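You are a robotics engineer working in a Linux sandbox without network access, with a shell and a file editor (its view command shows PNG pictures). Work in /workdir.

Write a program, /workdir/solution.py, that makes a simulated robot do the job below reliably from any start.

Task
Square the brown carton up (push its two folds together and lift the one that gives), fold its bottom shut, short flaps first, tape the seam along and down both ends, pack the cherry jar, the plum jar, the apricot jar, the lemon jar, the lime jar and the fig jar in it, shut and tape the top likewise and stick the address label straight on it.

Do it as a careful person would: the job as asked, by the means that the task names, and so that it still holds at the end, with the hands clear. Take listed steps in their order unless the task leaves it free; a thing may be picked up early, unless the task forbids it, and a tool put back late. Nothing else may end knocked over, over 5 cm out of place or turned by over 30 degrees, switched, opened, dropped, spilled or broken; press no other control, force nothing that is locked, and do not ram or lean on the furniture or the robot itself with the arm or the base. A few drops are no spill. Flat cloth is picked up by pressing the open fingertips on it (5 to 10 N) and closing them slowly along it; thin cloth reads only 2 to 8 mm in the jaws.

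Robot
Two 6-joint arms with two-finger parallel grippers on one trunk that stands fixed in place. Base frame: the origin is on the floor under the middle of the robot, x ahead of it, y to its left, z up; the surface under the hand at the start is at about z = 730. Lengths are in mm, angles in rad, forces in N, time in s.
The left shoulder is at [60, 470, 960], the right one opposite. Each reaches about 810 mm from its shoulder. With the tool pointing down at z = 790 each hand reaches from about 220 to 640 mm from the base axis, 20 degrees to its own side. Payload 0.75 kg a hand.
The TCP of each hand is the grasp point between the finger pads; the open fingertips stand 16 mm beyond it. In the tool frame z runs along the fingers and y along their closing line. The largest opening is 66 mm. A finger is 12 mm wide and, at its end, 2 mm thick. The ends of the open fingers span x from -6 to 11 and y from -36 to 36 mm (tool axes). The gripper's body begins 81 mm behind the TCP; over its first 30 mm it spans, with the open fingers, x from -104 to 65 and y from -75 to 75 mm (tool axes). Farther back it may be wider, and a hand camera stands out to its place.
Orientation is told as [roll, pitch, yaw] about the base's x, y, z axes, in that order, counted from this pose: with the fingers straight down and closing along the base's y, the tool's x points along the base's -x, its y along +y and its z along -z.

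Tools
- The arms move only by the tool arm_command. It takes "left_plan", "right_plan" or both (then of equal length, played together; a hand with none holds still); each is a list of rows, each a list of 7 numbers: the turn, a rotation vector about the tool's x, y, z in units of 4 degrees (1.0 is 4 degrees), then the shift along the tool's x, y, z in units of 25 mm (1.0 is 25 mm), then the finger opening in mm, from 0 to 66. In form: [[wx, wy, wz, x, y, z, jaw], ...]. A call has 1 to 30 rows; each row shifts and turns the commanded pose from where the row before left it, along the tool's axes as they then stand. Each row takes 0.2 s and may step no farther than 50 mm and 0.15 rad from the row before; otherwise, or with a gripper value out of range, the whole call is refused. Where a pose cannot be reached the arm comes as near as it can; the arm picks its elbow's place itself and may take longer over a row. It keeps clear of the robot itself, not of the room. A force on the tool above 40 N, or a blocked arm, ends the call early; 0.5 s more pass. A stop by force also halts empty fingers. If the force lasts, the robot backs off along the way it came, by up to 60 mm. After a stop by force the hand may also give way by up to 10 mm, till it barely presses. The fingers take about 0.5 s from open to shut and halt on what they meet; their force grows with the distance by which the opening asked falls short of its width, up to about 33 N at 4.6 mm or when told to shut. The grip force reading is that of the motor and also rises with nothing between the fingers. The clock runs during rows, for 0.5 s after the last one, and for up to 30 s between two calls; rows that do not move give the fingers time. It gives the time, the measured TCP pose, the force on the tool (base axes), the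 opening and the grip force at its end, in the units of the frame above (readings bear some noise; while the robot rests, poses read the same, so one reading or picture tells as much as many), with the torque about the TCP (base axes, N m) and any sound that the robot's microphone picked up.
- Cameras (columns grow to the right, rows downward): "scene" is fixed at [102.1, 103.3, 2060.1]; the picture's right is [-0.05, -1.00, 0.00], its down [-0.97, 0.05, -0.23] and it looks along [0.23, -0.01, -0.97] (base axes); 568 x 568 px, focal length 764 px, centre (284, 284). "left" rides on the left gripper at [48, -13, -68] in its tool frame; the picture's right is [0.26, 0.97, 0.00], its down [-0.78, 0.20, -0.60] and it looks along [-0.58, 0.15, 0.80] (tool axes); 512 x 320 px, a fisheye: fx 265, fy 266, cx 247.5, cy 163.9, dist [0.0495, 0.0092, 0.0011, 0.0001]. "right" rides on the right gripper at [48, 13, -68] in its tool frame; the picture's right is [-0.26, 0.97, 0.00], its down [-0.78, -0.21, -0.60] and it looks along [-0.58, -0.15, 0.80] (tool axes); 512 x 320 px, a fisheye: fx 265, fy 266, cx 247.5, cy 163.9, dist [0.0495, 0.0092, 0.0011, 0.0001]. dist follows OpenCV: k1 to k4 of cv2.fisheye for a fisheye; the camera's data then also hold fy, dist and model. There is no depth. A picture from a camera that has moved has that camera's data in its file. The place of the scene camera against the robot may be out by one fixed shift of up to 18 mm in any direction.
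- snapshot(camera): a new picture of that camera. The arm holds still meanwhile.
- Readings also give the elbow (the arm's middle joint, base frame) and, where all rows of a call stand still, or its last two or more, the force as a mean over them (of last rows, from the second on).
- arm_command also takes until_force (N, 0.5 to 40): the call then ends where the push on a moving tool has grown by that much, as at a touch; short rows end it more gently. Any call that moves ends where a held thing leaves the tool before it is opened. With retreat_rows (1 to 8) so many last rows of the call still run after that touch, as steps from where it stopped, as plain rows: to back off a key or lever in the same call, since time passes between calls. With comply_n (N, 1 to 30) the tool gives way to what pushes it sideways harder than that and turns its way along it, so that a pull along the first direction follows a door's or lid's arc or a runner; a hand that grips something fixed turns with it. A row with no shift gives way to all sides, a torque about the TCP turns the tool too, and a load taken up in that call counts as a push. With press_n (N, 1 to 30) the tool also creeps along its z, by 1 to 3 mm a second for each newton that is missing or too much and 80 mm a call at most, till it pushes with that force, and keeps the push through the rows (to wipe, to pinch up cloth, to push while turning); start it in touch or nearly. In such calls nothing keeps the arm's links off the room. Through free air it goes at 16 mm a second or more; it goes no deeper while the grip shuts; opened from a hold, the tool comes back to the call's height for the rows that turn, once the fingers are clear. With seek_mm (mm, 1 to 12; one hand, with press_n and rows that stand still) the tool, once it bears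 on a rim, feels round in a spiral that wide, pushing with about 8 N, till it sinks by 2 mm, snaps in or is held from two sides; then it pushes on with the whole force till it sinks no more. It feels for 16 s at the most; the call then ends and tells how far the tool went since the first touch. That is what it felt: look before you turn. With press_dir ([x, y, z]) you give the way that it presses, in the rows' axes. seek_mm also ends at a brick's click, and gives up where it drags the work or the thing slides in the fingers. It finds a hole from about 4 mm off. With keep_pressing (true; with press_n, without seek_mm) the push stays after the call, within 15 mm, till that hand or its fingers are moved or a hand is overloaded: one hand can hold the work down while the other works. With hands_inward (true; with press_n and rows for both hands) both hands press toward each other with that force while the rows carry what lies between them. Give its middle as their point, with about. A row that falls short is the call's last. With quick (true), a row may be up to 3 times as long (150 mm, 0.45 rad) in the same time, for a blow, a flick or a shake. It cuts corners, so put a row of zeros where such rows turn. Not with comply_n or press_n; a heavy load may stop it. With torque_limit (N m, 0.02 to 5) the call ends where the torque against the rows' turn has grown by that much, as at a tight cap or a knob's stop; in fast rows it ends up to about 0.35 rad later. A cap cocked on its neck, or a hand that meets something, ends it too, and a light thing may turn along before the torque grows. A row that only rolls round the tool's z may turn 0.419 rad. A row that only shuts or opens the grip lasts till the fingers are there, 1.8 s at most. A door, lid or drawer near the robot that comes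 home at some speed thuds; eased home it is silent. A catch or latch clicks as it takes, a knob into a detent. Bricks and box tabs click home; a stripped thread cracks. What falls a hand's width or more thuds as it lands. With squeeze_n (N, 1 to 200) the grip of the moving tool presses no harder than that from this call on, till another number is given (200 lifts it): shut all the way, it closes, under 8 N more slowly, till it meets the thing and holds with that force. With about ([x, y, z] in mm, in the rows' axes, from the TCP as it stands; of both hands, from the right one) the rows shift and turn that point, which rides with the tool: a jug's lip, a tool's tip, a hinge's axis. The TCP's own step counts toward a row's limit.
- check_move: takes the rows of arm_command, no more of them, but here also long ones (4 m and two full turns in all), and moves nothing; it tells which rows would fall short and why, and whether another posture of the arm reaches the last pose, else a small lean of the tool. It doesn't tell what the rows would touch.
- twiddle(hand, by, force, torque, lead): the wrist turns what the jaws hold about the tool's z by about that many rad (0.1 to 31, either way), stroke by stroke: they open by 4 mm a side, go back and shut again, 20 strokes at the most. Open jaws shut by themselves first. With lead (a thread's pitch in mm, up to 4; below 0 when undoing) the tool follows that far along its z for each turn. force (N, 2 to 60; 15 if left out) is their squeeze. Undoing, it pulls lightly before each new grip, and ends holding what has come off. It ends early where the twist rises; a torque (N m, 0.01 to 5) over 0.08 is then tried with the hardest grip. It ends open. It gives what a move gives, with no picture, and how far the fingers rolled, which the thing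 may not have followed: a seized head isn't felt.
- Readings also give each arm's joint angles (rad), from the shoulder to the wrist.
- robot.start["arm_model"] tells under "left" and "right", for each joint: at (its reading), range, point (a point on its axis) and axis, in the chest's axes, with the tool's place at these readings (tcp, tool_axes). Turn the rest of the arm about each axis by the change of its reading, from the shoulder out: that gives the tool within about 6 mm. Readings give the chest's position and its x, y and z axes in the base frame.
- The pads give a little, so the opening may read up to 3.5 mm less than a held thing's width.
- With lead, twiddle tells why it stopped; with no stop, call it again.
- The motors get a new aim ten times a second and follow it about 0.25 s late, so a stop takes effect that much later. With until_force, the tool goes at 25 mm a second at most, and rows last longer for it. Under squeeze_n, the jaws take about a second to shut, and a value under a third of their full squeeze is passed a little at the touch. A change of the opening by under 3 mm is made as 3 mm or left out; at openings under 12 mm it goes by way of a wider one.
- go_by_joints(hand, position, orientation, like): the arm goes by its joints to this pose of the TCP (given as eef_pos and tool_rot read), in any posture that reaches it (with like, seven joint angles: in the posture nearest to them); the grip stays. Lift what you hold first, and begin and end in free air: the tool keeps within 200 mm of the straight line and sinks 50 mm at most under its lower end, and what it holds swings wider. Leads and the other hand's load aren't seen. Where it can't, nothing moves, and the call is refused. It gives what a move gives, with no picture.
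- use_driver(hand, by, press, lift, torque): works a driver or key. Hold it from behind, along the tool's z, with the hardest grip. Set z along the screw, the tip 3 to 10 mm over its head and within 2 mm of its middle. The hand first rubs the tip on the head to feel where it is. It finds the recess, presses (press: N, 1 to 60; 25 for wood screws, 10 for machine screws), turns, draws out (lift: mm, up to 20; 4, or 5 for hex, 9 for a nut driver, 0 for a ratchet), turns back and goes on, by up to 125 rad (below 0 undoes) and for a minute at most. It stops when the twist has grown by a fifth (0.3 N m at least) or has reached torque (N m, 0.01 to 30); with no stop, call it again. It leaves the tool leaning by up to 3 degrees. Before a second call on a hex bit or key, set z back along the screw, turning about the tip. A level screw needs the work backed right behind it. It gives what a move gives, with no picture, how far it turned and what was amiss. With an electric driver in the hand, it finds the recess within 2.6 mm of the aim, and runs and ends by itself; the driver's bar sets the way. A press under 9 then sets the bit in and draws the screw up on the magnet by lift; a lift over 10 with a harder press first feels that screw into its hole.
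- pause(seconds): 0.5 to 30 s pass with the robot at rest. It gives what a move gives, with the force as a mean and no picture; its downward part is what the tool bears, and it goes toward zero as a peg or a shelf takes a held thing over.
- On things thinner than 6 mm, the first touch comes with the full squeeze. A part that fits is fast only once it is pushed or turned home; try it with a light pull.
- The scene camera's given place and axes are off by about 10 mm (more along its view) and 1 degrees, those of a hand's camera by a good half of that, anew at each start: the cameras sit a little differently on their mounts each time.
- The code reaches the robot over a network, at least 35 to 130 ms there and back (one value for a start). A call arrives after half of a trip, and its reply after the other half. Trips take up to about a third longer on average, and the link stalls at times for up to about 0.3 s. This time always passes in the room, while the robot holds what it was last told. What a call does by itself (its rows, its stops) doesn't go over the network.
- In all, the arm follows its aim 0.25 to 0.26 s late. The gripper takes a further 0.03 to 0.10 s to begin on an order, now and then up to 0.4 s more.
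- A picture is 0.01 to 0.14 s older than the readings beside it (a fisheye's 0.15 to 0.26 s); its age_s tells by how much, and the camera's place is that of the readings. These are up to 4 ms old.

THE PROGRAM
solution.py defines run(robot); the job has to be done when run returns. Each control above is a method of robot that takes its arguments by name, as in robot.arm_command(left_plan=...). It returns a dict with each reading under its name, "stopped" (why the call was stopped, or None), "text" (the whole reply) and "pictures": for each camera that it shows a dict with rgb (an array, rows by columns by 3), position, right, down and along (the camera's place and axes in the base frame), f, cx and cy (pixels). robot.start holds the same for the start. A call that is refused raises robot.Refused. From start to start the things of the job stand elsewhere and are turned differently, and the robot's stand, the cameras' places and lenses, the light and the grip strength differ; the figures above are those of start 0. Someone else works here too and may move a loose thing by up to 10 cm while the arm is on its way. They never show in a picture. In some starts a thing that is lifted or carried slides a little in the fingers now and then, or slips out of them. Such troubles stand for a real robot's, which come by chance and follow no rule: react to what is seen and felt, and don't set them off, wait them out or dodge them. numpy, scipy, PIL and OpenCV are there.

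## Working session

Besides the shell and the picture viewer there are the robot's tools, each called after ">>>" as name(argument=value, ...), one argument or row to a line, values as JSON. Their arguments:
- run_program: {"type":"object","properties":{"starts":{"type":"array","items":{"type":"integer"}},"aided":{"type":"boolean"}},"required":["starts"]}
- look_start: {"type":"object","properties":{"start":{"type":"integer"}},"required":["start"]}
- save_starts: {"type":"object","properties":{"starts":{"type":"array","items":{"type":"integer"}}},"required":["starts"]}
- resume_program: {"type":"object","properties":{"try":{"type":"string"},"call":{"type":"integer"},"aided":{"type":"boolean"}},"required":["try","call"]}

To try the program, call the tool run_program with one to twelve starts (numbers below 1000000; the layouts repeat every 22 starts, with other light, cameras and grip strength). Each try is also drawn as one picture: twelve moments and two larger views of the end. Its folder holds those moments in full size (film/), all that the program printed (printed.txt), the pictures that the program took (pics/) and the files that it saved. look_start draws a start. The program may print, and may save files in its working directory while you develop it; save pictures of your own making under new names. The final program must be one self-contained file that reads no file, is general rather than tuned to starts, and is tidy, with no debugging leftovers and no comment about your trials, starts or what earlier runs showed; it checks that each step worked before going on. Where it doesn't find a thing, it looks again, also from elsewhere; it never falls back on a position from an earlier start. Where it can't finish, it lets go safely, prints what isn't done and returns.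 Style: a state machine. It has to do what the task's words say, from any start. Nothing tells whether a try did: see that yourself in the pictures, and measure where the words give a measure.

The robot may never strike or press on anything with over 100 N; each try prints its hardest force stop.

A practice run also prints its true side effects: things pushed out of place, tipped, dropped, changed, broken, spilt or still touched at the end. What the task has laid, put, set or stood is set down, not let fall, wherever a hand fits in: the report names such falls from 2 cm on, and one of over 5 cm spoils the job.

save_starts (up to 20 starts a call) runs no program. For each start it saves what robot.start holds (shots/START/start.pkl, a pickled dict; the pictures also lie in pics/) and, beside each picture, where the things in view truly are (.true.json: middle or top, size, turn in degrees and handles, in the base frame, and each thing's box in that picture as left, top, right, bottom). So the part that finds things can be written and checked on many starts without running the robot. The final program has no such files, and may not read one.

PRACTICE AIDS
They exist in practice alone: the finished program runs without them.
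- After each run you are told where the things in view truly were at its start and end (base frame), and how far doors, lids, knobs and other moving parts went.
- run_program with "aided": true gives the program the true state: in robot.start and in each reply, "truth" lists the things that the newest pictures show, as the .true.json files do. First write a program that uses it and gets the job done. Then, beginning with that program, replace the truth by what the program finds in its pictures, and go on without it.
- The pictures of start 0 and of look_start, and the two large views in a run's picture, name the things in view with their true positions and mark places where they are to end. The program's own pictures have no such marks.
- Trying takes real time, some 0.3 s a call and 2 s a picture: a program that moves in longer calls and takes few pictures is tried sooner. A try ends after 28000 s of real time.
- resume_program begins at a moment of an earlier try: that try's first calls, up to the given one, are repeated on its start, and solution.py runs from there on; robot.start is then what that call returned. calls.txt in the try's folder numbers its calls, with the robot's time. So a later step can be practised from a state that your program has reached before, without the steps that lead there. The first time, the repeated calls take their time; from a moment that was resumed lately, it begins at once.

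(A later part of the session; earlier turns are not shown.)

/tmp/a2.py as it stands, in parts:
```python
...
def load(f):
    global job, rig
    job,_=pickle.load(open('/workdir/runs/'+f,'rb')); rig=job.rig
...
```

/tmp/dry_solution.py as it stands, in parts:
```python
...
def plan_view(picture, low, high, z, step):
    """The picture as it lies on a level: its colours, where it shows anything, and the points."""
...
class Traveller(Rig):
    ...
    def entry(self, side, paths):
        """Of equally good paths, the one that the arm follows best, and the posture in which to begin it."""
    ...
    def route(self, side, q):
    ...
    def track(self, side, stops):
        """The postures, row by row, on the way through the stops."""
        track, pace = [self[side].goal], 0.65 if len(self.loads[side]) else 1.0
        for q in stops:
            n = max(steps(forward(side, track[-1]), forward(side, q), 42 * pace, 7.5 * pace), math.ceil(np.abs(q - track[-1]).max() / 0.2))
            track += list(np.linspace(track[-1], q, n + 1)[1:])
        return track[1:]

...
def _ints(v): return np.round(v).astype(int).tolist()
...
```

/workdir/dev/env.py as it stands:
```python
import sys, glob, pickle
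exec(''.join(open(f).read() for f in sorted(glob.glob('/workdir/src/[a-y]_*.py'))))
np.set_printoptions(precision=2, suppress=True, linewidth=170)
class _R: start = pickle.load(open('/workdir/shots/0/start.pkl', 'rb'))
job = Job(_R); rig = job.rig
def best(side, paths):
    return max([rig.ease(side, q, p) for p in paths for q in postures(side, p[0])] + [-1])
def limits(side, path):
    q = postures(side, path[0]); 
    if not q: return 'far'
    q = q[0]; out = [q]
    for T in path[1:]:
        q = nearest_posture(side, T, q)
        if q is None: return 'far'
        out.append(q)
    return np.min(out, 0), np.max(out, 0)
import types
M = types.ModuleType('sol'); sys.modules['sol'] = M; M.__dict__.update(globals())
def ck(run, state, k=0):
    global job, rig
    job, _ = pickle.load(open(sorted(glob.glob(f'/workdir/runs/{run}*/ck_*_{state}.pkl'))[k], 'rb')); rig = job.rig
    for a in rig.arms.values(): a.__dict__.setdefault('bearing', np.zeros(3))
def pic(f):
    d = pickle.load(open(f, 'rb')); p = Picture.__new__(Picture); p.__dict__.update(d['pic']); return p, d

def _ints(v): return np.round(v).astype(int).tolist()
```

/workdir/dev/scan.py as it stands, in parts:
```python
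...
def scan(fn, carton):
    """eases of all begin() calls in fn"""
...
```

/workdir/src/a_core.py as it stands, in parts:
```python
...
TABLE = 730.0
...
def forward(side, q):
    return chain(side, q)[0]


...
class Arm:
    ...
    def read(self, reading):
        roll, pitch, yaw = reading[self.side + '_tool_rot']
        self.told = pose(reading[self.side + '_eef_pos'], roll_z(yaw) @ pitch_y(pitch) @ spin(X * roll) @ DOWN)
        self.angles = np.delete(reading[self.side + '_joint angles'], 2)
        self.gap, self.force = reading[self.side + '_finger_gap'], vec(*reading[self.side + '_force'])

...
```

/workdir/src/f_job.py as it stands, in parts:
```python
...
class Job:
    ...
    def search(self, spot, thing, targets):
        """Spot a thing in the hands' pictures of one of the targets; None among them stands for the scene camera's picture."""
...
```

View /workdir/runs/100_start64/film.png

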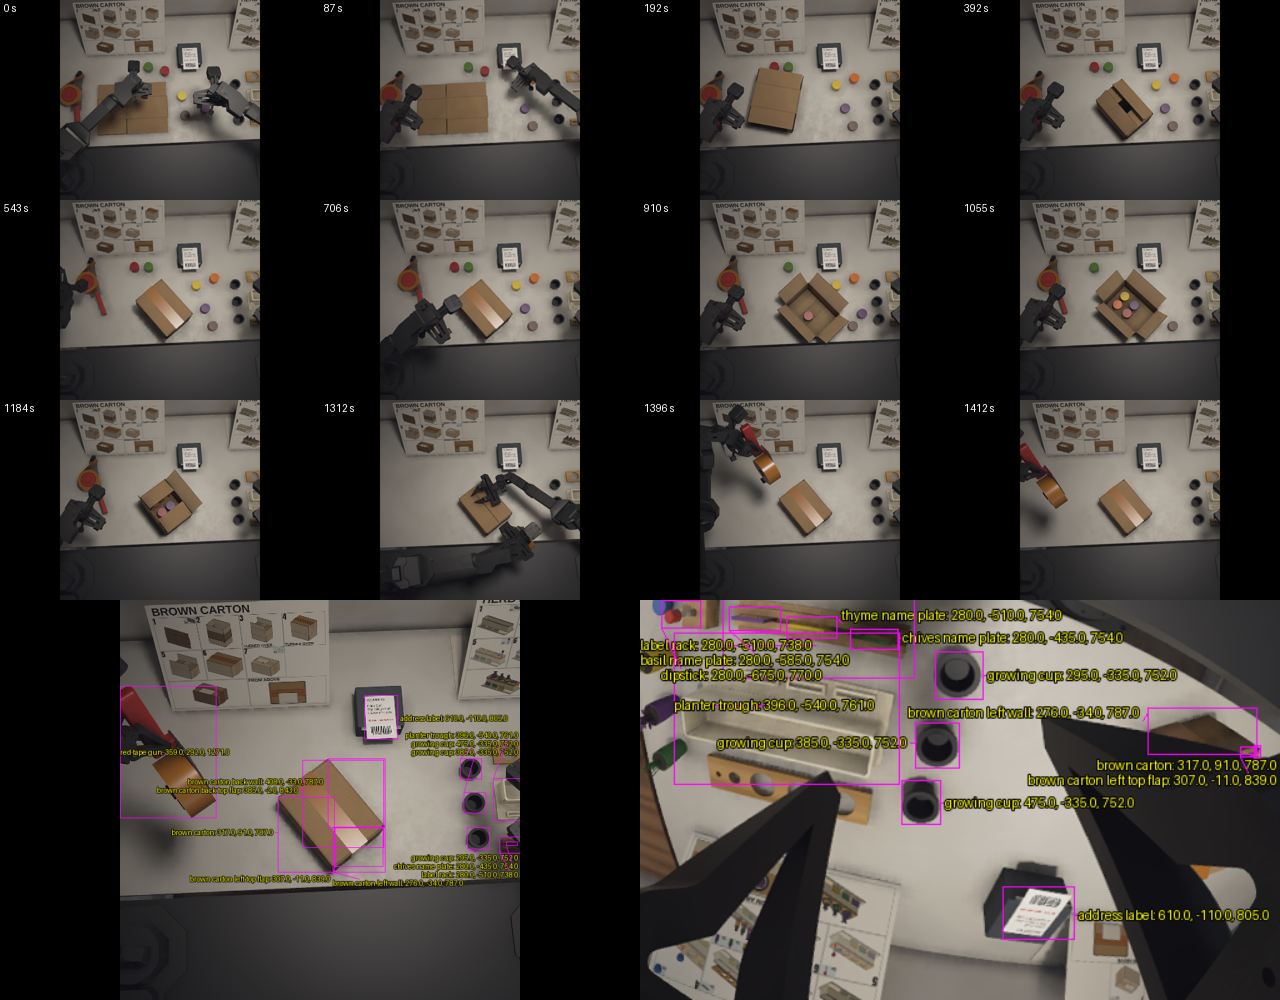

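```bash
cd /workdir && for s in 45 47 51 56 61 63 44 62; do echo == $s; grep -A8 '^return_gun' runs/100_start$s/log.txt | grep -E ' l n|down' | sed -E 's/lag.*F/F/; s/S\[[^r]*//' | tr -s ' ' | tr '\n' '|' | cut -c1-420; echo; done; ls runs/100_start64/film runs/100_start64/pics | head -40
```

```text
== 45
 #324 l n30 F[4,-1,-2] g21.8| #325 l n13 F[0,-1,-3] g21.8| #326 l n1 F[0,2,-1] g21.8| #327 l n5 F[-4,0,0] g21.8| #328 l n1 F[4,-2,-11] g21.8| #329 l n11 F[-3,0,2] g21.8| [514] down L e[4,-2,1] 1d F[-3,0,2] g22 roller[430,215,-157] h179 ax[1,57]| #330 l n2 F[1,0,2] g55.9| #808 l n30 F[5,-2,-6] g21.8| #809 l n8 F[6,-5,-7] g21.8| #810 l n1 F[-1,2,-1] g21.8| #811 l n1 F[5,-3,-6] g21.8| #812 l n1 F[0,1,-2] g21.8| #813 l n

== 47
 #334 l n30 F[3,2,-1] g23.6| #335 l n15 F[1,0,0] g22.4| #336 l n1 F[4,4,-7] g22.4| #337 l n5 F[-6,0,-1] g22.3| #338 l n1 F[-3,-2,-1] g22.3| #339 l n11 F[-4,0,1] g21.9| [552] down L e[4,-1,4] 0d F[-4,0,1] g22 roller[455,213,-157] h178 ax[2,57]| #340 l n2 F[-4,0,2] g55.9| #765 l n30 F[7,1,-7] g23.2| #766 l n8 F[5,4,-7] g23.0| #767 l n1 F[-5,-2,-3] g23.0| #768 l n1 F[0,2,-9] g22.9| #769 l n1 F[-4,-3,-2] g22.9| #770 l n5

== 51
 #306 l n30 F[7,-2,-4] g22.4| #307 l n6 F[-1,0,-1] g22.3| #308 l n1 F[1,1,0] g22.3| #309 l n5 F[-4,0,-2] g22.3| #310 l n1 F[6,-2,-9] g22.3| #311 l n11 F[-9,0,12] g21.8| [517] down L e[9,1,11] 2d F[-9,0,12] g22 roller[468,140,-158] h-180 ax[0,57]| #312 l n2 F[-4,0,2] g55.8| #737 l n30 F[7,-8,-6] g32.3| #738 l n7 F[6,-2,-8] g31.8| #739 l n1 F[0,1,0] g31.8| #740 l n1 F[5,0,-10] g31.8| #741 l n1 F[-6,1,-2] g31.8| #742 l 

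== 56
 #324 l n30 F[6,-2,-2] g21.8| #325 l n14 F[0,-1,-3] g21.8| #326 l n1 F[-4,1,-1] g21.8| #327 l n1 F[0,0,0] g21.8| #328 l n1 F[1,-3,-10] g21.8| #329 l n5 F[-4,-1,-1] g21.8| #330 l n1 F[5,-1,-11] g21.8| #331 l n11 F[-4,0,2] g21.8| #707 l n30 F[6,-2,-5] g21.6| #708 l n7 F[6,-5,-7] g21.6| #709 l n1 F[-4,2,-2] g21.6| #710 l n1 F[-4,-1,-5] g21.6| #711 l n1 F[1,-1,-8] g21.6| #712 l n5 F[-5,0,-1] g21.6| #713 l n1 F[-4,0,-1] g

== 61
 #317 l n30 F[6,1,-6] g23.1| #318 l n8 F[0,-1,0] g22.4| #319 l n1 F[-6,0,-2] g22.4| #320 l n5 F[-6,-1,-1] g22.4| #321 l n1 F[-1,0,-10] g22.4| #322 l n11 F[-5,0,2] g21.8| [530] down L e[5,-2,1] 1d F[-5,0,2] g22 roller[445,113,-158] h178 ax[1,57]| #323 l n2 F[-3,0,3] g55.8| #782 l n30 F[7,0,-7] g22.8| #783 l n9 F[5,0,-8] g22.8| #784 l n1 F[-6,-1,-2] g22.8| #785 l n1 F[6,0,-8] g22.8| #786 l n5 F[-5,0,-2] g22.8| #787 l n

== 63
 #388 l n30 F[6,-1,-2] g22.0| #389 l n14 F[0,0,-2] g21.3| #390 l n1 F[-4,1,-1] g21.7| #391 l n1 F[0,2,0] g21.7| #392 l n1 F[7,-3,-7] g21.7| #393 l n5 F[-4,0,-1] g21.7| #394 l n1 F[-4,-1,-1] g21.7| #395 l n11 F[-7,-1,4] g21.7| #812 l n30 F[6,-4,-5] g22.0| #813 l n8 F[6,-3,-7] g21.7| #814 l n1 F[4,-1,-6] g21.7| #815 l n1 F[0,-2,-8] g21.7| #816 l n1 F[1,1,0] g21.7| #817 l n5 F[-5,0,-1] g21.7|

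== 44
 #355 l n30 F[4,-1,-1] g22.1| #356 l n12 F[0,0,0] g22.1| #357 l n1 F[1,1,1] g22.1| #358 l n1 F[-2,0,0] g22.1| #359 l n1 F[5,-2,-7] g22.1| #360 l n5 F[-5,0,-1] g22.1| #361 l n1 F[5,-2,-10] g22.1| #362 l n11 F[-4,0,2] g21.8|

== 62
 #324 l n30 F[5,-2,-2] g21.9| #325 l n12 F[0,0,-1] g21.9| #326 l n1 F[0,1,0] g21.9| #327 l n1 F[-5,2,-2] g21.9| #328 l n1 F[1,0,-3] g21.9| #329 l n5 F[-4,1,-1] g21.9| #330 l n1 F[5,-2,-9] g21.9| #331 l n11 F[-5,0,2] g21.9|

runs/100_start64/film:
00_0s.png
01_87s.png
02_192s.png
03_392s.png
04_543s.png
05_706s.png
06_910s.png
07_1055s.png
08_1184s.png
09_1312s.png
10_1396s.png
11_1412s.png

runs/100_start64/pics:
000_left.json
000_left.png
000_right.json
000_right.png
000_scene.json
000_scene.png
003_scene.json
003_scene.png
007_left.json
007_left.png
008_right.json
008_right.png
011_left.json
011_left.png
013_right.json
013_right.png
016_left.json
016_left.png
017_right.json
017_right.png
021_left.json
021_left.png
022_right.json
022_right.png
026_left.json
```

```bash
cd /workdir && grep -l "held thing left" runs/*/log.txt | while read f; do echo $f $(grep -B3 "held thing left" $f | grep -E '^[a-z_]+ @' | tail -1) $(grep -c "held thing left" $f) $(grep -m1 TROUBLE.*held $f | cut -c1-40); done 2>/dev/null | tail -30
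```

```text
runs/096_start0/log.txt 4 TROUBLE make_room a move was cut short:
runs/096_start1/log.txt 8 TROUBLE fold_over a move was cut short:
runs/096_start12/log.txt 4 TROUBLE fold_over a move was cut short:
runs/096_start9/log.txt 2 TROUBLE fetch_gun a move was cut short:
runs/097_start4/log.txt 2 TROUBLE make_room a move was cut short:
runs/098_start24/log.txt 2 TROUBLE pack a move was cut short: stopp
runs/098_start28/log.txt 1
runs/098_start35/log.txt 1
runs/098_start36/log.txt 2 TROUBLE make_room a move was cut short:
runs/100_start64/log.txt return_gun @346 2 TROUBLE return_gun a move was cut short:
```

```bash
cd /workdir && cat > /tmp/r2.py <<'E'
exec(open('/workdir/dev/scan.py').read())
for s,k in ((64,0),(51,1),(51,0),(47,0),(45,0),(45,1)):
    fs=sorted(glob.glob(f'/workdir/runs/100_start{s}/ck_*_return_gun.pkl'))
    job,_=pickle.load(open(fs[k],'rb')); rig=job.rig
    q,p=rig.entry('left',[job.gun_home])
    r=rig.route('left',q); tr=rig.track('left',r)
    print(s,k,'start',rig['left'].goal,'stops',len(r),len(tr)); print('   ',*r)
    for i in range(0,len(tr),4):
        T=forward('left',tr[i]); G=T@job.gun_grip
        print('     ',i,_ints(T[:3,3]),'g in gun',-G[2,:3],'roller',_ints(G[:3,3]))
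E
python3 /tmp/r2.py
```

```text
64 0 start [ 0.35  0.39  1.03  0.75  1.37 -0.37] stops 1 34
    [ 0.14 -0.39  2.9  -2.52  0.42 -0.42]
      0 [513, 181, 1109] g in gun [ 0.9  -0.43 -0.06] roller [461, 162, 930]
      4 [523, 264, 1050] g in gun [ 0.96 -0.11 -0.25] roller [488, 307, 871]
      8 [519, 353, 1015] g in gun [ 0.89  0.24 -0.38] roller [501, 459, 862]
      12 [507, 431, 1004] g in gun [ 0.69  0.53 -0.49] roller [511, 585, 898]
      16 [492, 487, 1006] g in gun [ 0.4   0.7  -0.59] roller [529, 664, 958]
      20 [474, 516, 1008] g in gun [ 0.11  0.7  -0.71] roller [553, 685, 1015]
      24 [451, 519, 997] g in gun [-0.1   0.56 -0.83] roller [575, 653, 1041]
      28 [415, 505, 968] g in gun [-0.19  0.32 -0.93] roller [578, 581, 1021]
      32 [360, 483, 922] g in gun [-0.12  0.06 -0.99] roller [545, 492, 955]
51 1 start [ 0.37  0.46  1.16  0.8   1.2  -0.53] stops 2 37
    [ 0.37  0.48  0.9   0.75  1.36 -0.36] [ 0.11 -0.16  2.7  -2.71  0.42 -0.29]
      0 [530, 146, 1077] g in gun [ 0.86 -0.5   0.  ] roller [474, 114, 903]
      4 [543, 186, 1082] g in gun [ 0.93 -0.36 -0.12] roller [497, 184, 903]
      8 [558, 277, 1027] g in gun [ 0.95  0.   -0.3 ] roller [526, 340, 856]
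      12 [558, 369, 1001] g in gun [ 0.83  0.36 -0.42] roller [543, 493, 864]
      16 [551, 445, 998] g in gun [ 0.58  0.64 -0.51] roller [559, 611, 917]
      20 [542, 494, 1006] g in gun [ 0.27  0.76 -0.6 ] roller [584, 673, 987]
      24 [529, 513, 1008] g in gun [-0.02  0.71 -0.71] roller [615, 673, 1042]
      28 [507, 507, 994] g in gun [-0.21  0.52 -0.83] roller [639, 621, 1057]
      32 [468, 487, 960] g in gun [-0.24  0.26 -0.94] roller [636, 537, 1020]
      36 [406, 465, 910] g in gun [-0.11  0.   -0.99] roller [588, 446, 938]
51 0 start [ 0.35  0.38  1.05  0.77  1.32 -0.4 ] stops 2 36
    [ 0.11 -0.29  2.66 -2.47  0.27 -0.54] [ 0.11 -0.16  2.7  -2.71  0.42 -0.29]
      0 [518, 177, 1110] g in gun [ 0.9  -0.43 -0.05] roller [468, 159, 931]
      4 [536, 258, 1056] g in gun [ 0.97 -0.09 -0.21] roller [509, 300, 876]
      8 [541, 343, 1027] g in gun [ 0.9   0.26 -0.34] roller [536, 447, 872]
      12 [538, 417, 1020] g in gun [ 0.7   0.56 -0.44] roller [558, 568, 913]
      16 [530, 469, 1025] g in gun [ 0.41  0.73 -0.54] roller [582, 642, 977]
      20 [518, 495, 1029] g in gun [ 0.11  0.74 -0.66] roller [609, 658, 1038]
      24 [500, 498, 1022] g in gun [-0.12  0.6  -0.79] roller [631, 623, 1069]
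      28 [469, 485, 996] g in gun [-0.21  0.35 -0.91] roller [634, 551, 1055]
      32 [421, 468, 953] g in gun [-0.16  0.07 -0.99] roller [603, 467, 993]
47 0 start [ 0.36  0.4   1.03  0.78  1.32 -0.41] stops 2 45
    [-0.57 -0.93  2.36  0.64  0.91  2.36] [-0.4  -0.24  2.77  2.31  0.49  0.53]
      0 [514, 168, 1133] g in gun [ 0.84 -0.54 -0.03] roller [451, 131, 962]
      4 [514, 229, 1155] g in gun [ 0.73 -0.66 -0.15] roller [436, 159, 1001]
      8 [502, 287, 1171] g in gun [ 0.6  -0.74 -0.29] roller [429, 178, 1040]
      12 [482, 340, 1181] g in gun [ 0.46 -0.77 -0.44] roller [432, 195, 1077]
      16 [455, 387, 1184] g in gun [ 0.31 -0.74 -0.6 ] roller [445, 217, 1109]
      20 [424, 427, 1181] g in gun [ 0.17 -0.65 -0.74] roller [464, 251, 1136]
      24 [390, 460, 1171] g in gun [ 0.05 -0.51 -0.86] roller [482, 300, 1154]
      28 [355, 486, 1155] g in gun [-0.05 -0.33 -0.94] roller [494, 363, 1163]
      32 [322, 507, 1133] g in gun [-0.12 -0.12 -0.99] roller [492, 436, 1160]
      36 [342, 496, 1095] g in gun [-0.22  0.05 -0.97] roller [508, 429, 1147]
      40 [388, 499, 1029] g in gun [-0.34  0.07 -0.94] roller [546, 434, 1102]
      44 [375, 528, 911] g in gun [-0.13 -0.   -0.99] roller [553, 488, 945]
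45 0 start [ 0.36  0.36  1.1   0.8   1.28 -0.45] stops 2 43
    [ 0.23 -0.78  2.57 -0.75  0.52 -2.23] [ 0.23 -0.37  2.88 -2.31  0.47 -0.54]
      0 [508, 163, 1123] g in gun [ 0.9  -0.43 -0.  ] roller [462, 141, 945]
      4 [501, 207, 1111] g in gun [ 0.99 -0.15 -0.03] roller [498, 221, 927]
      8 [489, 253, 1101] g in gun [ 0.98  0.15 -0.12] roller [527, 306, 928]
      12 [472, 300, 1093] g in gun [ 0.88  0.4  -0.26] roller [549, 384, 947]
      16 [452, 345, 1086] g in gun [ 0.7   0.57 -0.44] roller [564, 448, 980]
      20 [429, 386, 1078] g in gun [ 0.47  0.62 -0.63] roller [569, 491, 1018]
      24 [404, 421, 1070] g in gun [ 0.22  0.55 -0.81] roller [566, 509, 1053]
      28 [378, 448, 1059] g in gun [ 0.01  0.36 -0.93] roller [554, 503, 1077]
      32 [352, 468, 1045] g in gun [-0.14  0.08 -0.99] roller [533, 478, 1081]
      36 [354, 494, 998] g in gun [-0.19 -0.07 -0.98] roller [534, 510, 1039]
      40 [355, 488, 943] g in gun [-0.21 -0.05 -0.98] roller [534, 496, 988]
45 1 start [ 0.35  0.32  1.47  1.01  0.92 -0.75] stops 2 38
    [ 0.35  0.3   1.28  0.9   1.04 -0.54] [ 0.23 -0.37  2.88 -2.31  0.47 -0.54]
      0 [526, 154, 1075] g in gun [ 0.87 -0.5   0.  ] roller [473, 120, 903]
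      4 [524, 185, 1083] g in gun [ 0.92 -0.37 -0.12] roller [477, 182, 906]
      8 [514, 255, 1025] g in gun [ 0.94 -0.07 -0.33] roller [481, 315, 855]
      12 [499, 328, 988] g in gun [ 0.84  0.23 -0.5 ] roller [483, 445, 848]
      16 [482, 395, 970] g in gun [ 0.62  0.47 -0.63] roller [489, 552, 877]
      20 [464, 446, 965] g in gun [ 0.35  0.6  -0.72] roller [503, 621, 926]
      24 [446, 478, 963] g in gun [ 0.07  0.6  -0.8 ] roller [523, 644, 976]
      28 [425, 491, 958] g in gun [-0.17  0.48 -0.86] roller [542, 623, 1009]
      32 [397, 488, 944] g in gun [-0.3   0.28 -0.91] roller [547, 567, 1013]
      36 [357, 475, 917] g in gun [-0.32  0.05 -0.95] roller [528, 489, 983]
```

```bash
cd /workdir && cat dev/show.py | head -30; ls runs/100_start64/pics | grep png | tr '\n' ' ' | cut -c1-900
```

```text
"""show.py run glob cols [crop l t r b] [scale]"""
import sys,glob,pickle
from PIL import Image,ImageDraw
d=sorted(glob.glob(f'/workdir/runs/{sys.argv[1]}*'))[-1]; fs=sorted(sum((glob.glob(f'{d}/p_{g}.pkl') for g in sys.argv[2].split(',')),[])); cols=int(sys.argv[3]); a=[float(x) for x in sys.argv[4:]]
ims=[]
for f in fs:
    im=Image.fromarray(pickle.load(open(f,'rb'))['pic']['rgb']).point(lambda v:255*(v/255)**0.7)
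    if len(a)>=4: im=im.crop(a[:4])
    k=a[-1] if len(a) in(1,5) else 1; im=im.resize((int(im.width*k),int(im.height*k)),Image.BICUBIC); ImageDraw.Draw(im).text((3,3),f.split('/')[-1][2:-4],fill=(255,0,0)); ims.append(im)
w,h=max(i.width for i in ims),max(i.height for i in ims); W=Image.new('RGB',(cols*w,h*((len(ims)+cols-1)//cols)))
for k,im in enumerate(ims): W.paste(im,(w*(k%cols),h*(k//cols)))
W.save('/workdir/v/a.png')
000_left.png 000_right.png 000_scene.png 003_scene.png 007_left.png 008_right.png 011_left.png 013_right.png 016_left.png 017_right.png 021_left.png 022_right.png 026_left.png 027_right.png 032_left.png 033_right.png 035_scene.png 036_scene.png 044_right.png 061_scene.png 069_right.png 086_scene.png 092_left.png 109_scene.png 120_left.png 121_right.png 123_scene.png 156_left.png 157_right.png 159_scene.png 174_left.png 175_right.png 177_scene.png 190_left.png 191_right.png 193_scene.png 203_left.png 204_right.png 206_scene.png 219_left.png 220_right.png 222_scene.png 245_left.png 246_right.png 248_scene.png 261_left.png 262_right.png 264_scene.png 274_left.png 275_right.png 277_scene.png 278_scene.png 281_left.png 284_left.png 287_left.png 288_right.png 291_left.png 292_right.png 295_left.png 296_right.png 300_left.png 301_right.png 308_left.png 320_left.png 327_left.png 334_right.png 33
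```

```bash
cd /workdir && ls runs/100_start64/p_*left.pkl | head -24 | xargs -n1 basename | tr '\n' ' '; python3 dev/show.py 100_start64 '00[0-9]_left,01*_left,02*_left,2[4-9]*_left' 3 0.8
```

```text
p_006_left.pkl p_010_left.pkl p_014_left.pkl p_018_left.pkl p_022_left.pkl p_027_left.pkl p_078_left.pkl p_101_left.pkl p_132_left.pkl p_148_left.pkl p_163_left.pkl p_175_left.pkl p_190_left.pkl p_214_left.pkl p_229_left.pkl p_241_left.pkl p_248_left.pkl p_251_left.pkl p_254_left.pkl p_258_left.pkl p_262_left.pkl p_266_left.pkl p_274_left.pkl p_285_left.pkl 
```

View /workdir/v/a.png

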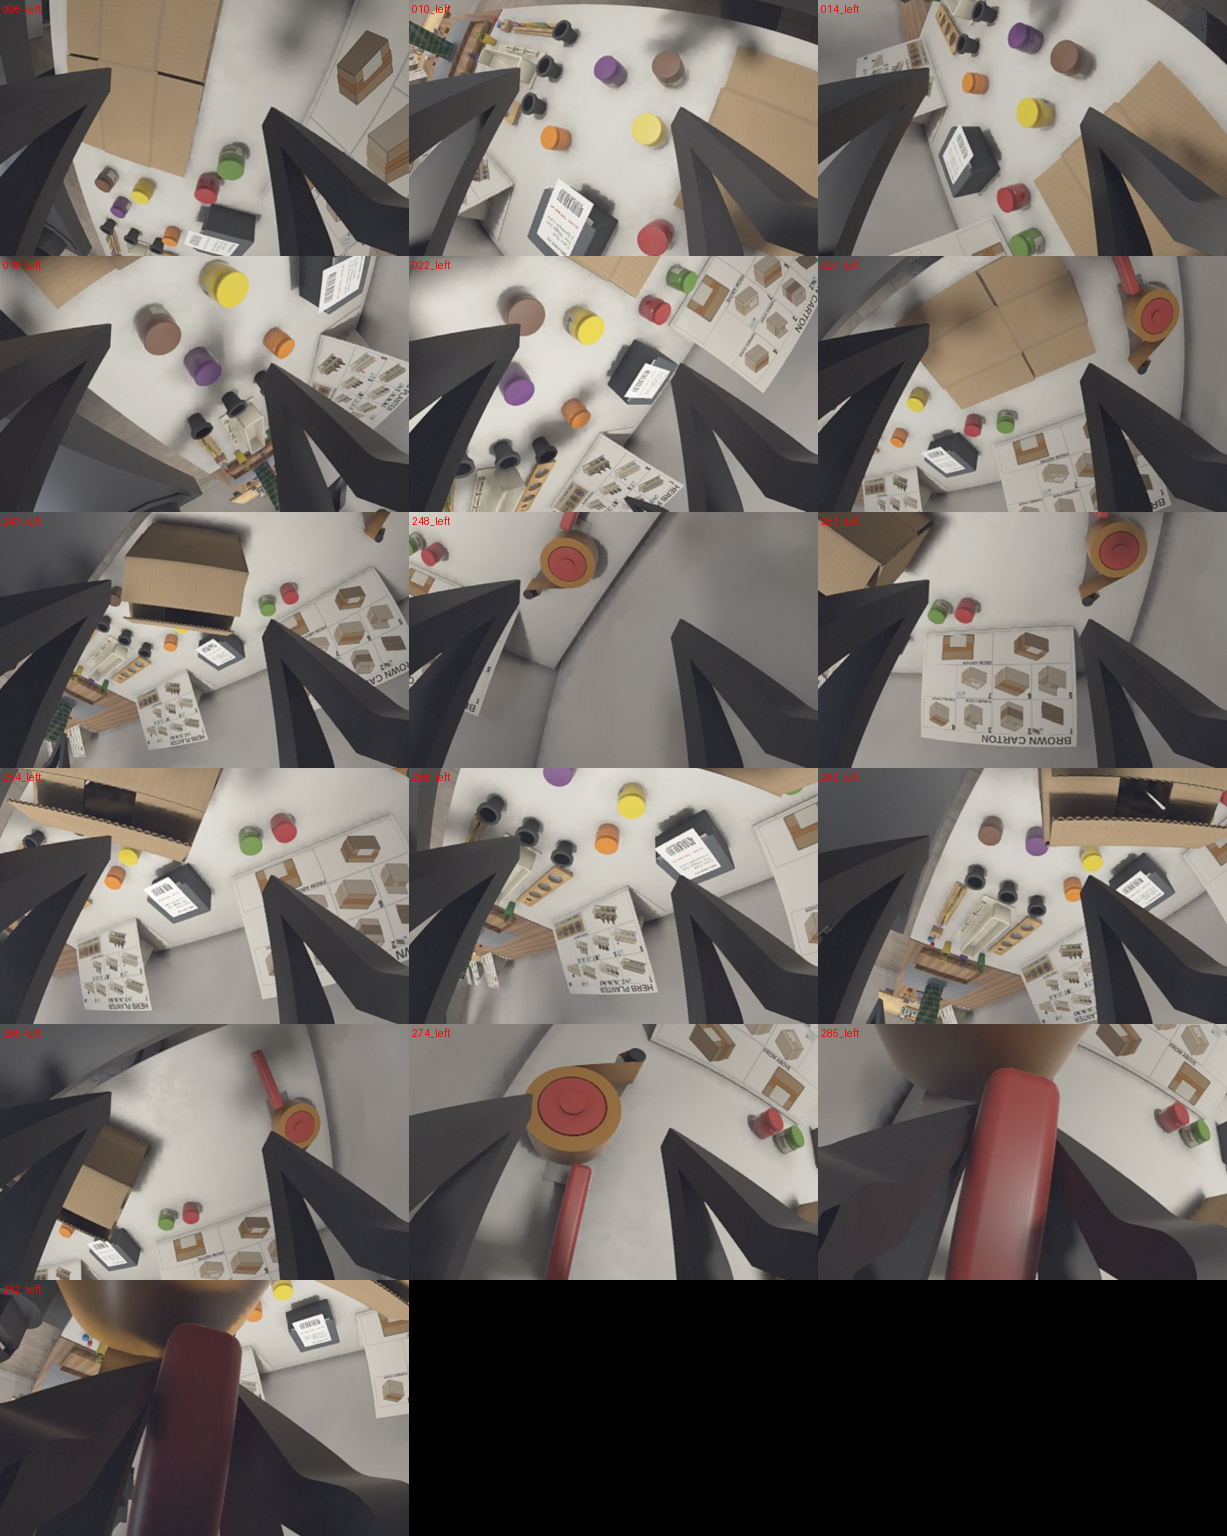

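```bash
cd /workdir && cat > /tmp/w1.py <<'E'
exec(open('/workdir/dev/env.py').read())
from PIL import Image
ims=[]
for f in ['100_start64/p_248_left.pkl','100_start64/p_266_left.pkl']+[sorted(glob.glob(f'/workdir/runs/100_start{s}/p_02*_left.pkl'))[-1][14:] for s in (47,51,55,65)]:
    p,d=pic('/workdir/runs/'+f)
    c,sh,pts=plan_view(p,(150,350),(1000,800),TABLE,2.5)
    im=np.uint8(np.clip(c*sh[...,None],0,1)**0.45*255).copy()
    for y in (500,600,700): 
        j=int((y-350)/2.5)
        if abs(pts[0,j,1]-y)<3: im[::6,j]=(255,0,0)
        else: im[j,::6]=(255,0,0)
    for x in (650,900):
        im[int((x-150)/2.5),::6]=(0,0,255)
    ims.append(im)
print(pts.shape,pts[0,0],pts[1,0],pts[0,1])
Image.fromarray(np.hstack(ims)).save('/workdir/v/a.png')
E
python3 /tmp/w1.py
```

```text
(340, 180, 3) [150. 350. 730.] [152.5 350.  730. ] [150.  352.5 730. ]
```

View /workdir/v/a.png

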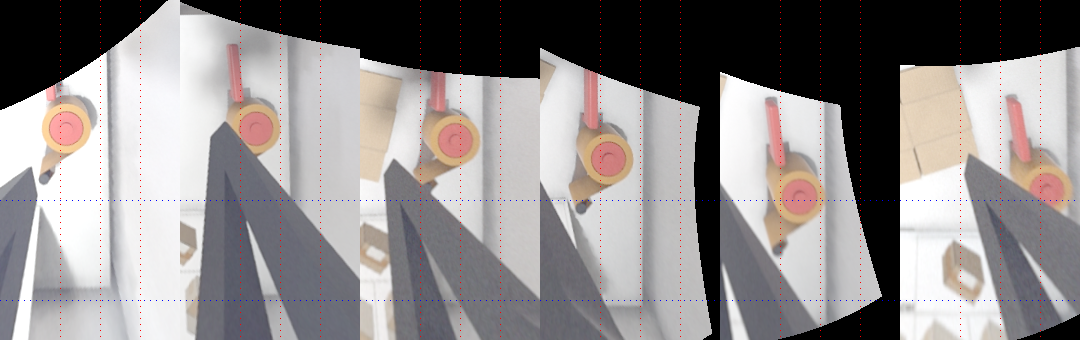

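```bash
cd /workdir && for s in 47 51; do grep -v '^     #' runs/100_start$s/log.txt | grep -B3 -A5 'TROUBLE fetch_gun' | cut -c1-170 | grep -v note; done; echo; for s in 45 56 61 63 47 51; do grep -h -E '\] gun \[' runs/100_start$s/log.txt | cut -c1-70; done
```

```text
fetch_gun @658
  [1090] gun [583,482,759] -3 err[7.1,-1.2,-0.0][-0.0,-0.1,-0.7]
TROUBLE fetch_gun a move was cut short: stopped in row 6 (left hand): the force on the tool passed its limit at 42 N (the readings are from after the stop); the command [
  [1098] at L e[0,0,1] 0d F[3,1,-3] g56 S[355,28,40,0,87,50,87,51]
recover @671
  [1118] look 675-684 [0.96] S[355,28,39,0,87,51,87,51]
fetch_gun @684
  [1132] gun [604,481,759] -5 err[7.1,1.1,-0.3][-0.0,-0.0,-0.1]
fetch_gun @636
  [1080] gun [623,447,758] 5 err[9.5,-3.1,-1.2][-0.0,0.0,-1.2]
TROUBLE fetch_gun a move was cut short: stopped in row 6 (left hand): the force on the tool passed its limit at 40 N (the readings are from after the stop); the command [
  [1086] at L e[-1,0,1] 0d F[4,0,-1] g56 S[547,97,0,0,87,51,87,50] t[0.0,0.0,843.33]
recover @646
  [1108] look 651-659 [0.95] S[360,33,38,0,87,51,87,50] err[0.7,1.5,-0.7,-0.6,-0.1,-1.2,-0.3,-0.4]
fetch_gun @659
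  [1119] gun [646,444,758] 3 err[9.7,-3.9,-0.7][-0.0,-0.0,-1.2]

  [390] gun [553,466,757] 7 err[1.0,-0.0,-1.8][-0.0,0.0,-0.4]
  [1147] gun [559,470,758] 9 err[0.7,-0.4,-1.2][-0.0,0.0,-0.4]
  [409] gun [561,461,759] 6 err[-0.7,0.5,-0.1][-0.0,-0.0,0.3]
  [1067] gun [569,463,759] 9 err[-0.3,1.7,-0.4][-0.0,-0.0,0.5]
  [393] gun [623,420,757] -3 err[4.6,-0.7,-2.0][-0.0,0.1,-0.7]
  [1161] gun [627,406,757] -7 err[3.9,-0.4,-2.4][-0.1,0.1,-0.4]
  [482] gun [563,464,758] 6 err[-2.7,2.5,-0.5][-0.0,-0.0,0.6]
  [1165] gun [571,472,758] 9 err[-3.2,1.7,-0.7][-0.0,-0.0,0.3]
  [425] gun [578,490,759] -2 err[7.6,1.6,0.0][-0.0,-0.1,-0.1]
  [1090] gun [583,482,759] -3 err[7.1,-1.2,-0.0][-0.0,-0.1,-0.7]
  [1132] gun [604,481,759] -5 err[7.1,1.1,-0.3][-0.0,-0.0,-0.1]
  [388] gun [610,430,758] -1 err[9.0,-3.0,-1.2][-0.0,0.0,-1.2]
  [1080] gun [623,447,758] 5 err[9.5,-3.1,-1.2][-0.0,0.0,-1.2]
  [1119] gun [646,444,758] 3 err[9.7,-3.9,-0.7][-0.0,-0.0,-1.2]
```

```bash
cd /workdir && grep -v '^     #' runs/100_start63/log.txt | awk '/^hold_shut/{n++} n==2' | sed -E 's/ R e\[[^S]*S/ S/; s/ t\[[^]]*\]//' | grep -v "note: \['heard" | cut -c1-170 | head -64
```

```text
hold_shut @749
  [1202] held L e[0,2,2] 1d F[0,-5,-4] g22 S[360,38,37,0,90,90,90,88] roller[-156,-1,44] h95 ax[-1,0]
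tape @759
  [1205] (-160,40) f0 {} L e[1,1,3] 1d F[0,-5,-4] g22 S[360,38,37,0,90,90,90,88] roller[-159,-4,43] h94 ax[-1,0]
  [1207] (-129,-50) f0 {} L e[-1,-1,7] 1d F[1,-1,-1] g22 S[360,38,37,0,90,90,90,88] roller[-130,-5,-38] h94 ax[0,0]
  [1208] grip [150,34,98] droop 36 err[1.6,-0.1,-0.7][-0.0,0.6,-0.9]
  [1210] (-129,-50) f0 {} L e[-1,0,3] 1d F[-1,2,-3] g22 S[360,38,37,0,90,90,90,88] roller[-128,-3,-42] h95 ax[0,1]
  [1214] (-120.5,-50) f-6 {'rip': 1} L e[0,-1,-1] 1d F[-4,-6,-2] g22 S[360,38,37,0,90,90,90,88] roller[-118,-5,-45] h95 ax[-1,0]
  [1216] (-120.5,-27) f-9 {'rip': 1} L e[4,0,-5] 1d F[-4,-6,-7] g23 S[360,38,37,0,90,90,90,88] roller[-119,-6,-29] h93 ax[-1,0]
  [1218] (-120.5,-8) f-9 {'rip': 1} L e[3,0,-6] 1d F[-3,-4,-8] g23 S[360,38,37,0,90,90,90,88] roller[-119,-7,-11] h93 ax[-1,0]
  [1219] (-126,4) f0 {} L e[2,-2,-6] 1d F[0,-1,-8] g22 S[360,38,37,0,90,90,90,88] roller[-121,-9,-3] h95 ax[0,-1]
  [1221] (-126,16) f0 {} L e[1,-2,-6] 1d F[0,-1,-8] g22 S[360,38,37,0,90,90,90,88] roller[-125,-7,8] h94 ax[0,0]
  [1222] (-116,30) f0 {} L e[1,1,-6] 1d F[0,-8,-4] g22 S[360,38,37,0,90,90,90,88] roller[-113,-7,22] h92 ax[-1,-1]
  [1224] (-95,24) f0 {} L e[0,-1,-6] 1d F[0,-9,-4] g22 S[360,38,37,0,90,90,90,88] roller[-93,-7,16] h92 ax[-1,0]
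  [1224] grip [148,33,105] droop 38 err[0.6,0.8,-2.5][-0.0,1.2,-1.0]
  [1226] (-95,24) f0 {} L e[1,-1,0] 0d F[-2,7,-6] g22 S[360,38,37,0,90,90,90,88] roller[-93,-3,25] h92 ax[-1,1]
  [1230] (-95,14.5) f0 {} L e[-1,1,3] 1d F[0,-2,-1] g22 S[360,38,37,0,90,90,90,88] roller[-96,-4,18] h91 ax[0,0]
  [1232] (-93,14.5) f0 {} L e[-3,1,-1] 0d F[0,-2,0] g22 S[360,38,37,0,90,90,90,89] roller[-96,0,14] h90 ax[0,1]
  [1233] (-70,14.5) f0 {'rip': 1} L e[-4,-1,-3] 1d F[1,-7,4] g22 S[360,38,37,0,90,90,90,90] roller[-76,0,12] h90 ax[0,1]
  [1236] (-10,14.5) f0 {'rip': 2} L e[-14,-8,-2] 3d F[-3,-10,3] g22 S[360,38,37,0,90,90,90,90] roller[-35,-3,12] h82 ax[0,0]
  [1244] (50,14.5) f0 {'rip': 1} L e[-3,3,-3] 1d F[-5,4,-1] g22 S[360,38,37,0,90,90,90,90] roller[53,-1,12] h83 ax[-1,0]
  [1247] (102,14.5) f0 {'rip': 2} L e[3,3,-10] 2d F[-3,4,-1] g22 S[360,38,37,0,90,90,90,90] roller[118,-3,4] h83 ax[0,1]
  [1248] (112,24) f0 {} L e[0,2,2] 1d F[-7,3,-5] g22 S[360,38,37,0,90,90,90,90] roller[121,-7,24] h78 ax[-1,-1]
  [1250] (128,20) f0 {} L e[0,3,1] 2d F[-7,3,-5] g22 S[360,38,37,0,90,90,90,90] roller[140,-4,18] h65 ax[-1,0]
  [1251] (132,4) f0 {} L e[0,2,2] 2d F[-8,3,-4] g22 S[360,38,37,0,90,90,90,90] roller[142,-4,0] h49 ax[-1,1]
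  [1252] (128,-6) f0 {} L e[0,3,2] 2d F[-8,2,-5] g22 S[360,38,37,0,90,90,90,90] roller[138,-3,-7] h39 ax[-1,1]
  [1253] grip [145,36,109] droop 40 err[1.2,2.2,0.4][-0.0,1.1,-0.0]
  [1255] (128,-6) f0 {} L e[0,2,1] 2d F[-8,2,-4] g22 S[360,38,37,0,90,90,90,90] roller[134,0,-5] h37 ax[0,2]
  [1258] (120.5,-7) f6 {} L e[0,-4,2] 1d F[10,2,0] g22 S[360,38,37,0,90,90,90,90] roller[113,-8,5] h33 ax[0,0]
  [1260] (120.5,-7) f9 {} L e[-8,-14,0] 3d F[-4,0,-1] g22 S[360,38,37,0,90,90,90,90] roller[95,-6,11] h30 ax[1,1]
  [1261] (120.5,-7) f12 {} L e[-11,-18,-3] 4d F[-6,0,-2] g22 S[360,38,37,0,90,90,90,90] roller[88,-5,11] h29 ax[2,2]
  [1263] (120.5,-7) f15 {} L e[-11,-21,-3] 4d F[-8,2,-3] g22 S[360,38,37,0,90,90,90,90] roller[83,-7,14] h27 ax[2,2]
  [1265] (120.5,-28) f15 {'rip': 1} L e[-11,-22,7] 6d F[1,1,4] g22 S[360,38,37,0,90,90,90,90] roller[77,-8,11] h24 ax[2,2]
  [1267] (120.5,-50) f15 {'rip': 1} L e[-11,-22,10] 7d F[2,1,6] g23 S[360,38,37,0,90,90,90,90] roller[67,-10,9] h18 ax[1,2]
  [1270] (120.5,-50) f15 {'rip': 1} L e[-15,-24,15] 9d F[7,-3,5] g23 S[360,38,37,0,90,90,90,90] roller[39,-12,11] h33 ax[0,2]
  [1272] (120.5,-50) f18 {'rip': 1} L e[-18,-25,13] 8d F[-6,2,3] g23 S[360,38,37,0,90,90,90,90] roller[34,-8,10] h33 ax[0,3]
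  [1274] (120.5,-50) f15 {} L e[-16,-24,19] 10d F[6,-2,6] g23 S[360,38,37,0,90,90,90,90] roller[29,-9,11] h38 ax[0,3]
  [1276] (120.5,-50) f18 {} L e[-18,-26,18] 8d F[-1,1,5] g23 S[360,38,37,0,90,90,90,90] roller[28,-10,10] h38 ax[0,2]
  [1277] (142,-42) f0 {'rip': 1} L e[0,-9,22] 6d F[-6,1,8] g24 S[360,38,37,0,90,90,90,90] roller[96,-7,10] h40 ax[0,3]
  [1279] (140,35) f0 {'rip': 1} L e[0,-4,-9] 1d F[1,0,-8] g22 S[360,38,37,0,90,90,90,90] roller[141,0,25] h60 ax[1,2]
  [1284] heard 3 {'rip': 2} {'rip': 2} 2 L e[0,-5,-5] 1d F[2,-1,-7] g22 S[360,38,37,0,90,90,90,90] roller[142,0,28] h61 ax[1,2]
return_gun @811
  OFF left [ 0.2  -0.35  2.85 -2.32  0.44 -0.53] [ 0.18 -0.33  2.86 -2.43  0.45 -0.47]
  [1301] down L e[1,0,2] 0d F[-2,-1,2] g22 S[360,38,37,0,90,90,90,90] roller[430,218,-86] h178 ax[2,57]
  [1316] look 821-828 [0.96] S[359,39,37,0,87,90,87,90] err[-0.8,0.8,-0.1,0.2,-3.0,-0.2,-3.0,-0.3]
fetch_label @828
  [1321] label 2 err[1.7,-0.1,0.0][0.0,0.0,-0.1]
  [1338] pinched 0.0 S[360,38,37,0,90,90,90,90]
  [1339] peeling S[360,38,37,0,90,90,90,90]
  [1342] peeled S[360,38,37,0,90,90,90,90]
lay_label @847
  [1353] laid S[360,38,37,0,90,90,90,90]
  [1362] pressed L e[1,4,2] 0d F[1,0,10] g40 S[360,38,37,0,90,90,90,90]
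  [1365] pressed L e[-1,1,3] 0d F[-4,6,12] g40 S[360,38,37,0,90,90,90,90]
  [1368] pressed L e[0,2,3] 1d F[1,1,15] g39 S[360,38,37,0,90,90,90,90]
  [1370] pressed L e[0,3,3] 0d F[6,-3,17] g40 S[360,38,37,0,90,90,90,90]
  [1373] out L e[-1,2,2] 0d F[2,-2,15] g40 S[360,38,37,0,90,90,90,90]
smooth_label @871
  [1386] pressed L e[2,4,1] 0d F[-6,5,16] g40 S[360,38,37,0,90,90,90,90]
  [1388] pressed L e[0,3,2] 0d F[-5,8,18] g39 S[357,36,36,0,90,90,90,90]
  [1391] pressed L e[0,3,2] 1d F[-2,5,17] g39 S[357,36,36,0,90,90,90,90]
  [1394] pressed L e[2,2,2] 0d F[1,2,20] g39 S[357,36,36,0,90,90,90,90]
  [1396] pressed L e[1,3,2] 0d F[-1,5,19] g40 S[356,36,36,0,90,90,90,90]
  [1399] pressed L e[0,3,2] 1d F[-4,7,18] g39 S[357,36,36,0,90,90,90,90]
```

```bash
cd /workdir && cat > /tmp/f1.py <<'E'
import re,glob,numpy as np
for f in sorted(glob.glob('/workdir/runs/09[6-8]_*/log.txt')+glob.glob('/workdir/runs/100_*/log.txt')):
    out=[]
    for l in open(f):
        m=re.search(r'\(120.5,(-\d+)\) f(\d+) \{(.*?)\} L e\[(.*?)\] (\d+)d.*roller\[(.*?)\]',l)
        if m and int(m[1])>-20:
            e=np.array(eval(m[4])); r=eval(m[6]); out.append(f"f{m[2]}{'R' if 'rip' in m[3] else ''} {e[:2]@[.79,.61]:.0f}/{m[5]}d({r[0]},{r[2]})")
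    if out: print(f[14:25],' '.join(out))
E
python3 /tmp/f1.py | cut -c1-200
```

```text
098_start24 f6R 0/0d(122,-10) f6R 0/0d(123,-10)
098_start26 f6 -1/0d(122,-12) f9R -4/0d(121,-13) f6R -2/0d(122,-16)
098_start27 f6R -1/1d(122,-7)
098_start28 f6 -5/0d(122,-11) f9R -7/1d(121,-10) f6 -4/1d(121,-10) f9R -8/1d(122,-11) f6R -5/1d(122,-13)
098_start30 f6R 1/1d(122,-13) f6R -0/0d(122,-11)
098_start32 f6R 2/1d(121,-16) f6R 1/1d(122,-6) f6R 0/1d(122,-3)
098_start33 f6R -1/0d(121,-4) f6R -0/0d(121,-6)
098_start35 f6R 2/0d(122,-11) f6R 0/0d(121,-9)
098_start36 f6 -4/1d(121,-21) f9R -7/1d(124,-22)
098_start37 f6R -1/1d(121,-9) f6R 0/0d(123,-17) f6R 0/0d(122,-11)
098_start38 f6R -1/1d(120,-5)
100_start44 f6R -0/1d(122,-10)
100_start45 f6R 0/0d(122,-12) f6R 2/1d(121,-2)
100_start47 f6 -3/0d(121,-15) f9R -6/1d(121,-16) f6R -2/1d(122,-8)
100_start51 f6 -3/0d(122,-7) f9R -6/0d(121,-8) f6R -2/1d(121,-9)
100_start53 f6 -3/0d(122,-3) f9R -6/1d(123,-4)
100_start55 f6R 1/0d(121,-15)
100_start56 f6 -3/1d(123,-11) f9R -6/1d(123,-15) f6R -2/1d(122,-11)
100_start61 f6R -1/1d(122,-14) f6R -1/1d(123,-12)
100_start62 f6R 2/0d(123,-11)
100_start63 f6R -1/1d(122,-15) f6 -2/1d(113,5) f9 -15/3d(95,11) f12 -20/4d(88,11) f15 -22/4d(83,14)
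100_start64 f6 -2/1d(122,-14) f9R -4/0d(122,-15) f6R -2/0d(122,-12) f6R -1/1d(121,-4)
```

```bash
cd /workdir && for s in 44 62 65; do echo == $s; grep -v '^     #' runs/100_start$s/log.txt | grep -E '^[a-zA-Z]|look' | cut -c1-130 | awk '{printf "%s | ", $0} END{print ""}' | sed -E 's/ +/ /g; s/\[[0-9]+\] look [0-9-]+ //g; s/ err\[[^]]*\]//g' | cut -c1-2600; done
```

```text
== 44
survey @0 | [0.97] L[408,259,0,2] | make_room @31 | make_room @50 | make_room @70 | slide @70 | [0.97] L[410,210,-11,2] | make_room @84 | square @84 | [0.98] L[411,212,-11,0] | make_room @114 | square @114 | [0.97] L[386,186,-11,82] | stand @145 | [0.93] S[354,117,48,-11,0,0,0,0] | crease @159 | [0.94] S[351,114,48,-6,20,-2,-2,1] | crease @174 | [0.94] S[352,119,50,-5,20,-3,17,1] | fold_short @187 | [0.94] S[352,119,48,-2,76,-3,77,0] | fold_long @202 | [0.94] S[340,49,38,-1,85,-2,85,31] | fold_last @226 | [0.95] S[342,46,38,0,85,31,85,30] | press_long @241 | [0.96] S[346,43,39,0,85,48,85,49] | fetch_gun @255 | aim_gun @292 | hold_shut @299 | tape @309 | return_gun @354 | [0.97] S[346,46,40,0,85,89,85,89] | flip @371 | [0.95] S[381,90,11,2,0,0,0,0] | draw_near @408 | [0.97] S[345,6,43,1,4,0,-3,4] | spread @423 | [0.97] S[344,6,43,1,3,-44,-3,-43] | spread @439 | [0.97] S[343,5,43,0,-45,-43,-41,-43] | pack @454 | [0.97] S[341,6,43,1,-45,-43,-41,-43] | pack @477 | [0.97] S[341,10,43,1,-45,-43,-41,-43] | pack @498 | [0.97] S[343,10,43,1,-45,-43,-41,-43] | pack @521 | [0.98] S[343,10,43,1,-45,-43,-41,-43] | pack @539 | [0.97] S[343,10,43,0,-45,-43,-41,-43] | pack @562 | [0.97] S[343,17,45,0,-45,-43,-41,-43] | pack @586 | [0.96] S[344,15,44,0,-45,-43,-41,-43] | pack @612 | [0.97] S[339,11,44,1,-45,-43,-41,-43] | pack @636 | uncover @636 | TROUBLE uncover the apricot jar is out of reach [2149] | recover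 @637 | [0.97] S[339,11,44,1,-45,-41,-41,-44] | pack @646 | uncover @646 | TROUBLE uncover the apricot jar is out of reach [2149] | recover @647 | [0.96] S[339,12,44,1,-45,-41,-41,-44] | pack @656 | uncover @656 | TROUBLE uncover the apricot jar is out of reach [2149] | recover @657 | [0.97] S[338,12,44,1,-45,-41,-41,-45] | pack @666 | uncover @666 | TROUBLE uncover the apricot jar is out of reach [2149] | recover @667 | [0.96] S[339,12,44,1,-45,-41,-42,-45] | pack @676 | 
== 62
survey @0 | [0.95] L[384,267,-1,2] | make_room @31 | make_room @48 | make_room @69 | slide @69 | [0.96] L[407,211,-11,2] | make_room @83 | square @83 | [0.95] L[385,180,-12,86] | stand @114 | [0.92] S[356,122,48,-8,0,0,0,0] | crease @128 | [0.91] S[350,115,48,-7,19,-4,3,1] | crease @142 | [0.91] S[352,118,50,-7,20,-5,19,2] | fold_short @156 | [0.93] S[351,118,48,-3,79,-5,75,2] | fold_long @171 | [0.91] S[339,46,36,0,85,-1,85,31] | fold_last @193 | [0.92] S[341,44,37,-1,85,31,85,28] | press_long @208 | [0.94] S[343,41,37,0,85,50,85,49] | fetch_gun @222 | aim_gun @262 | hold_shut @269 | tape @278 | return_gun @323 | [0.94] S[344,48,41,-1,85,90,85,90] | flip @339 | TROUBLE flip the right hand has no way to work at [435. -47. 933.] [2071, 895, 838] | recover @340 | [0.94] S[344,48,41,-1,85,90,85,90] | flip @349 | TROUBLE flip the right hand has no way to work at [435. -47. 933.] [2071, 895, 838] | recover @350 | [0.94] S[344,48,41,0,85,89,85,90] | flip @359 | TROUBLE flip the right hand has no way to work at [435. -47. 933.] [2071, 895, 838] | recover @360 | [0.94] S[344,48,41,-1,85,89,85,90] | flip @369 | TROUBLE flip the right hand has no way to work at [434. -47. 933.] [2071, 895, 838] | recover @370 | [0.94] S[344,48,41,-1,85,89,85,90] | 
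== 65
survey @0 | [0.94] L[444,414,16,2] | make_room @31 | make_room @53 | make_room @74 | make_room @100 | make_room @120 | slide @120 | [0.95] L[413,312,28,2] | make_room @134 | slide @134 | [0.96] L[390,273,38,2] | make_room @148 | make_room @167 | slide @167 | [0.96] L[371,237,46,2] | make_room @180 | slide @180 | TROUBLE slide the left hand has no way to work at [327. 280. 814.] [1669, 895, 838] | recover @181 | [0.96] L[370,237,46,2] | make_room @190 | slide @190 | TROUBLE slide the left hand has no way to work at [326. 280. 814.] [1669, 895, 838] | recover @191 | [0.96] L[372,237,46,1] | make_room @200 | slide @200 | TROUBLE slide the left hand has no way to work at [328. 280. 813.] [1669, 895, 838] | recover @201 | [0.96] L[372,237,46,1] | make_room @210 | slide @210 | TROUBLE slide the left hand has no way to work at [328. 280. 813.] [1669, 895, 838] | recover @211 | [0.96] L[373,235,46,1] | make_room @220 | slide @220 | TROUBLE slide the left hand has no way to work at [329. 278. 812.] [1669, 895, 838] | recover @221 | [0.96] L[373,235,46,1] | make_room @230 | 
```

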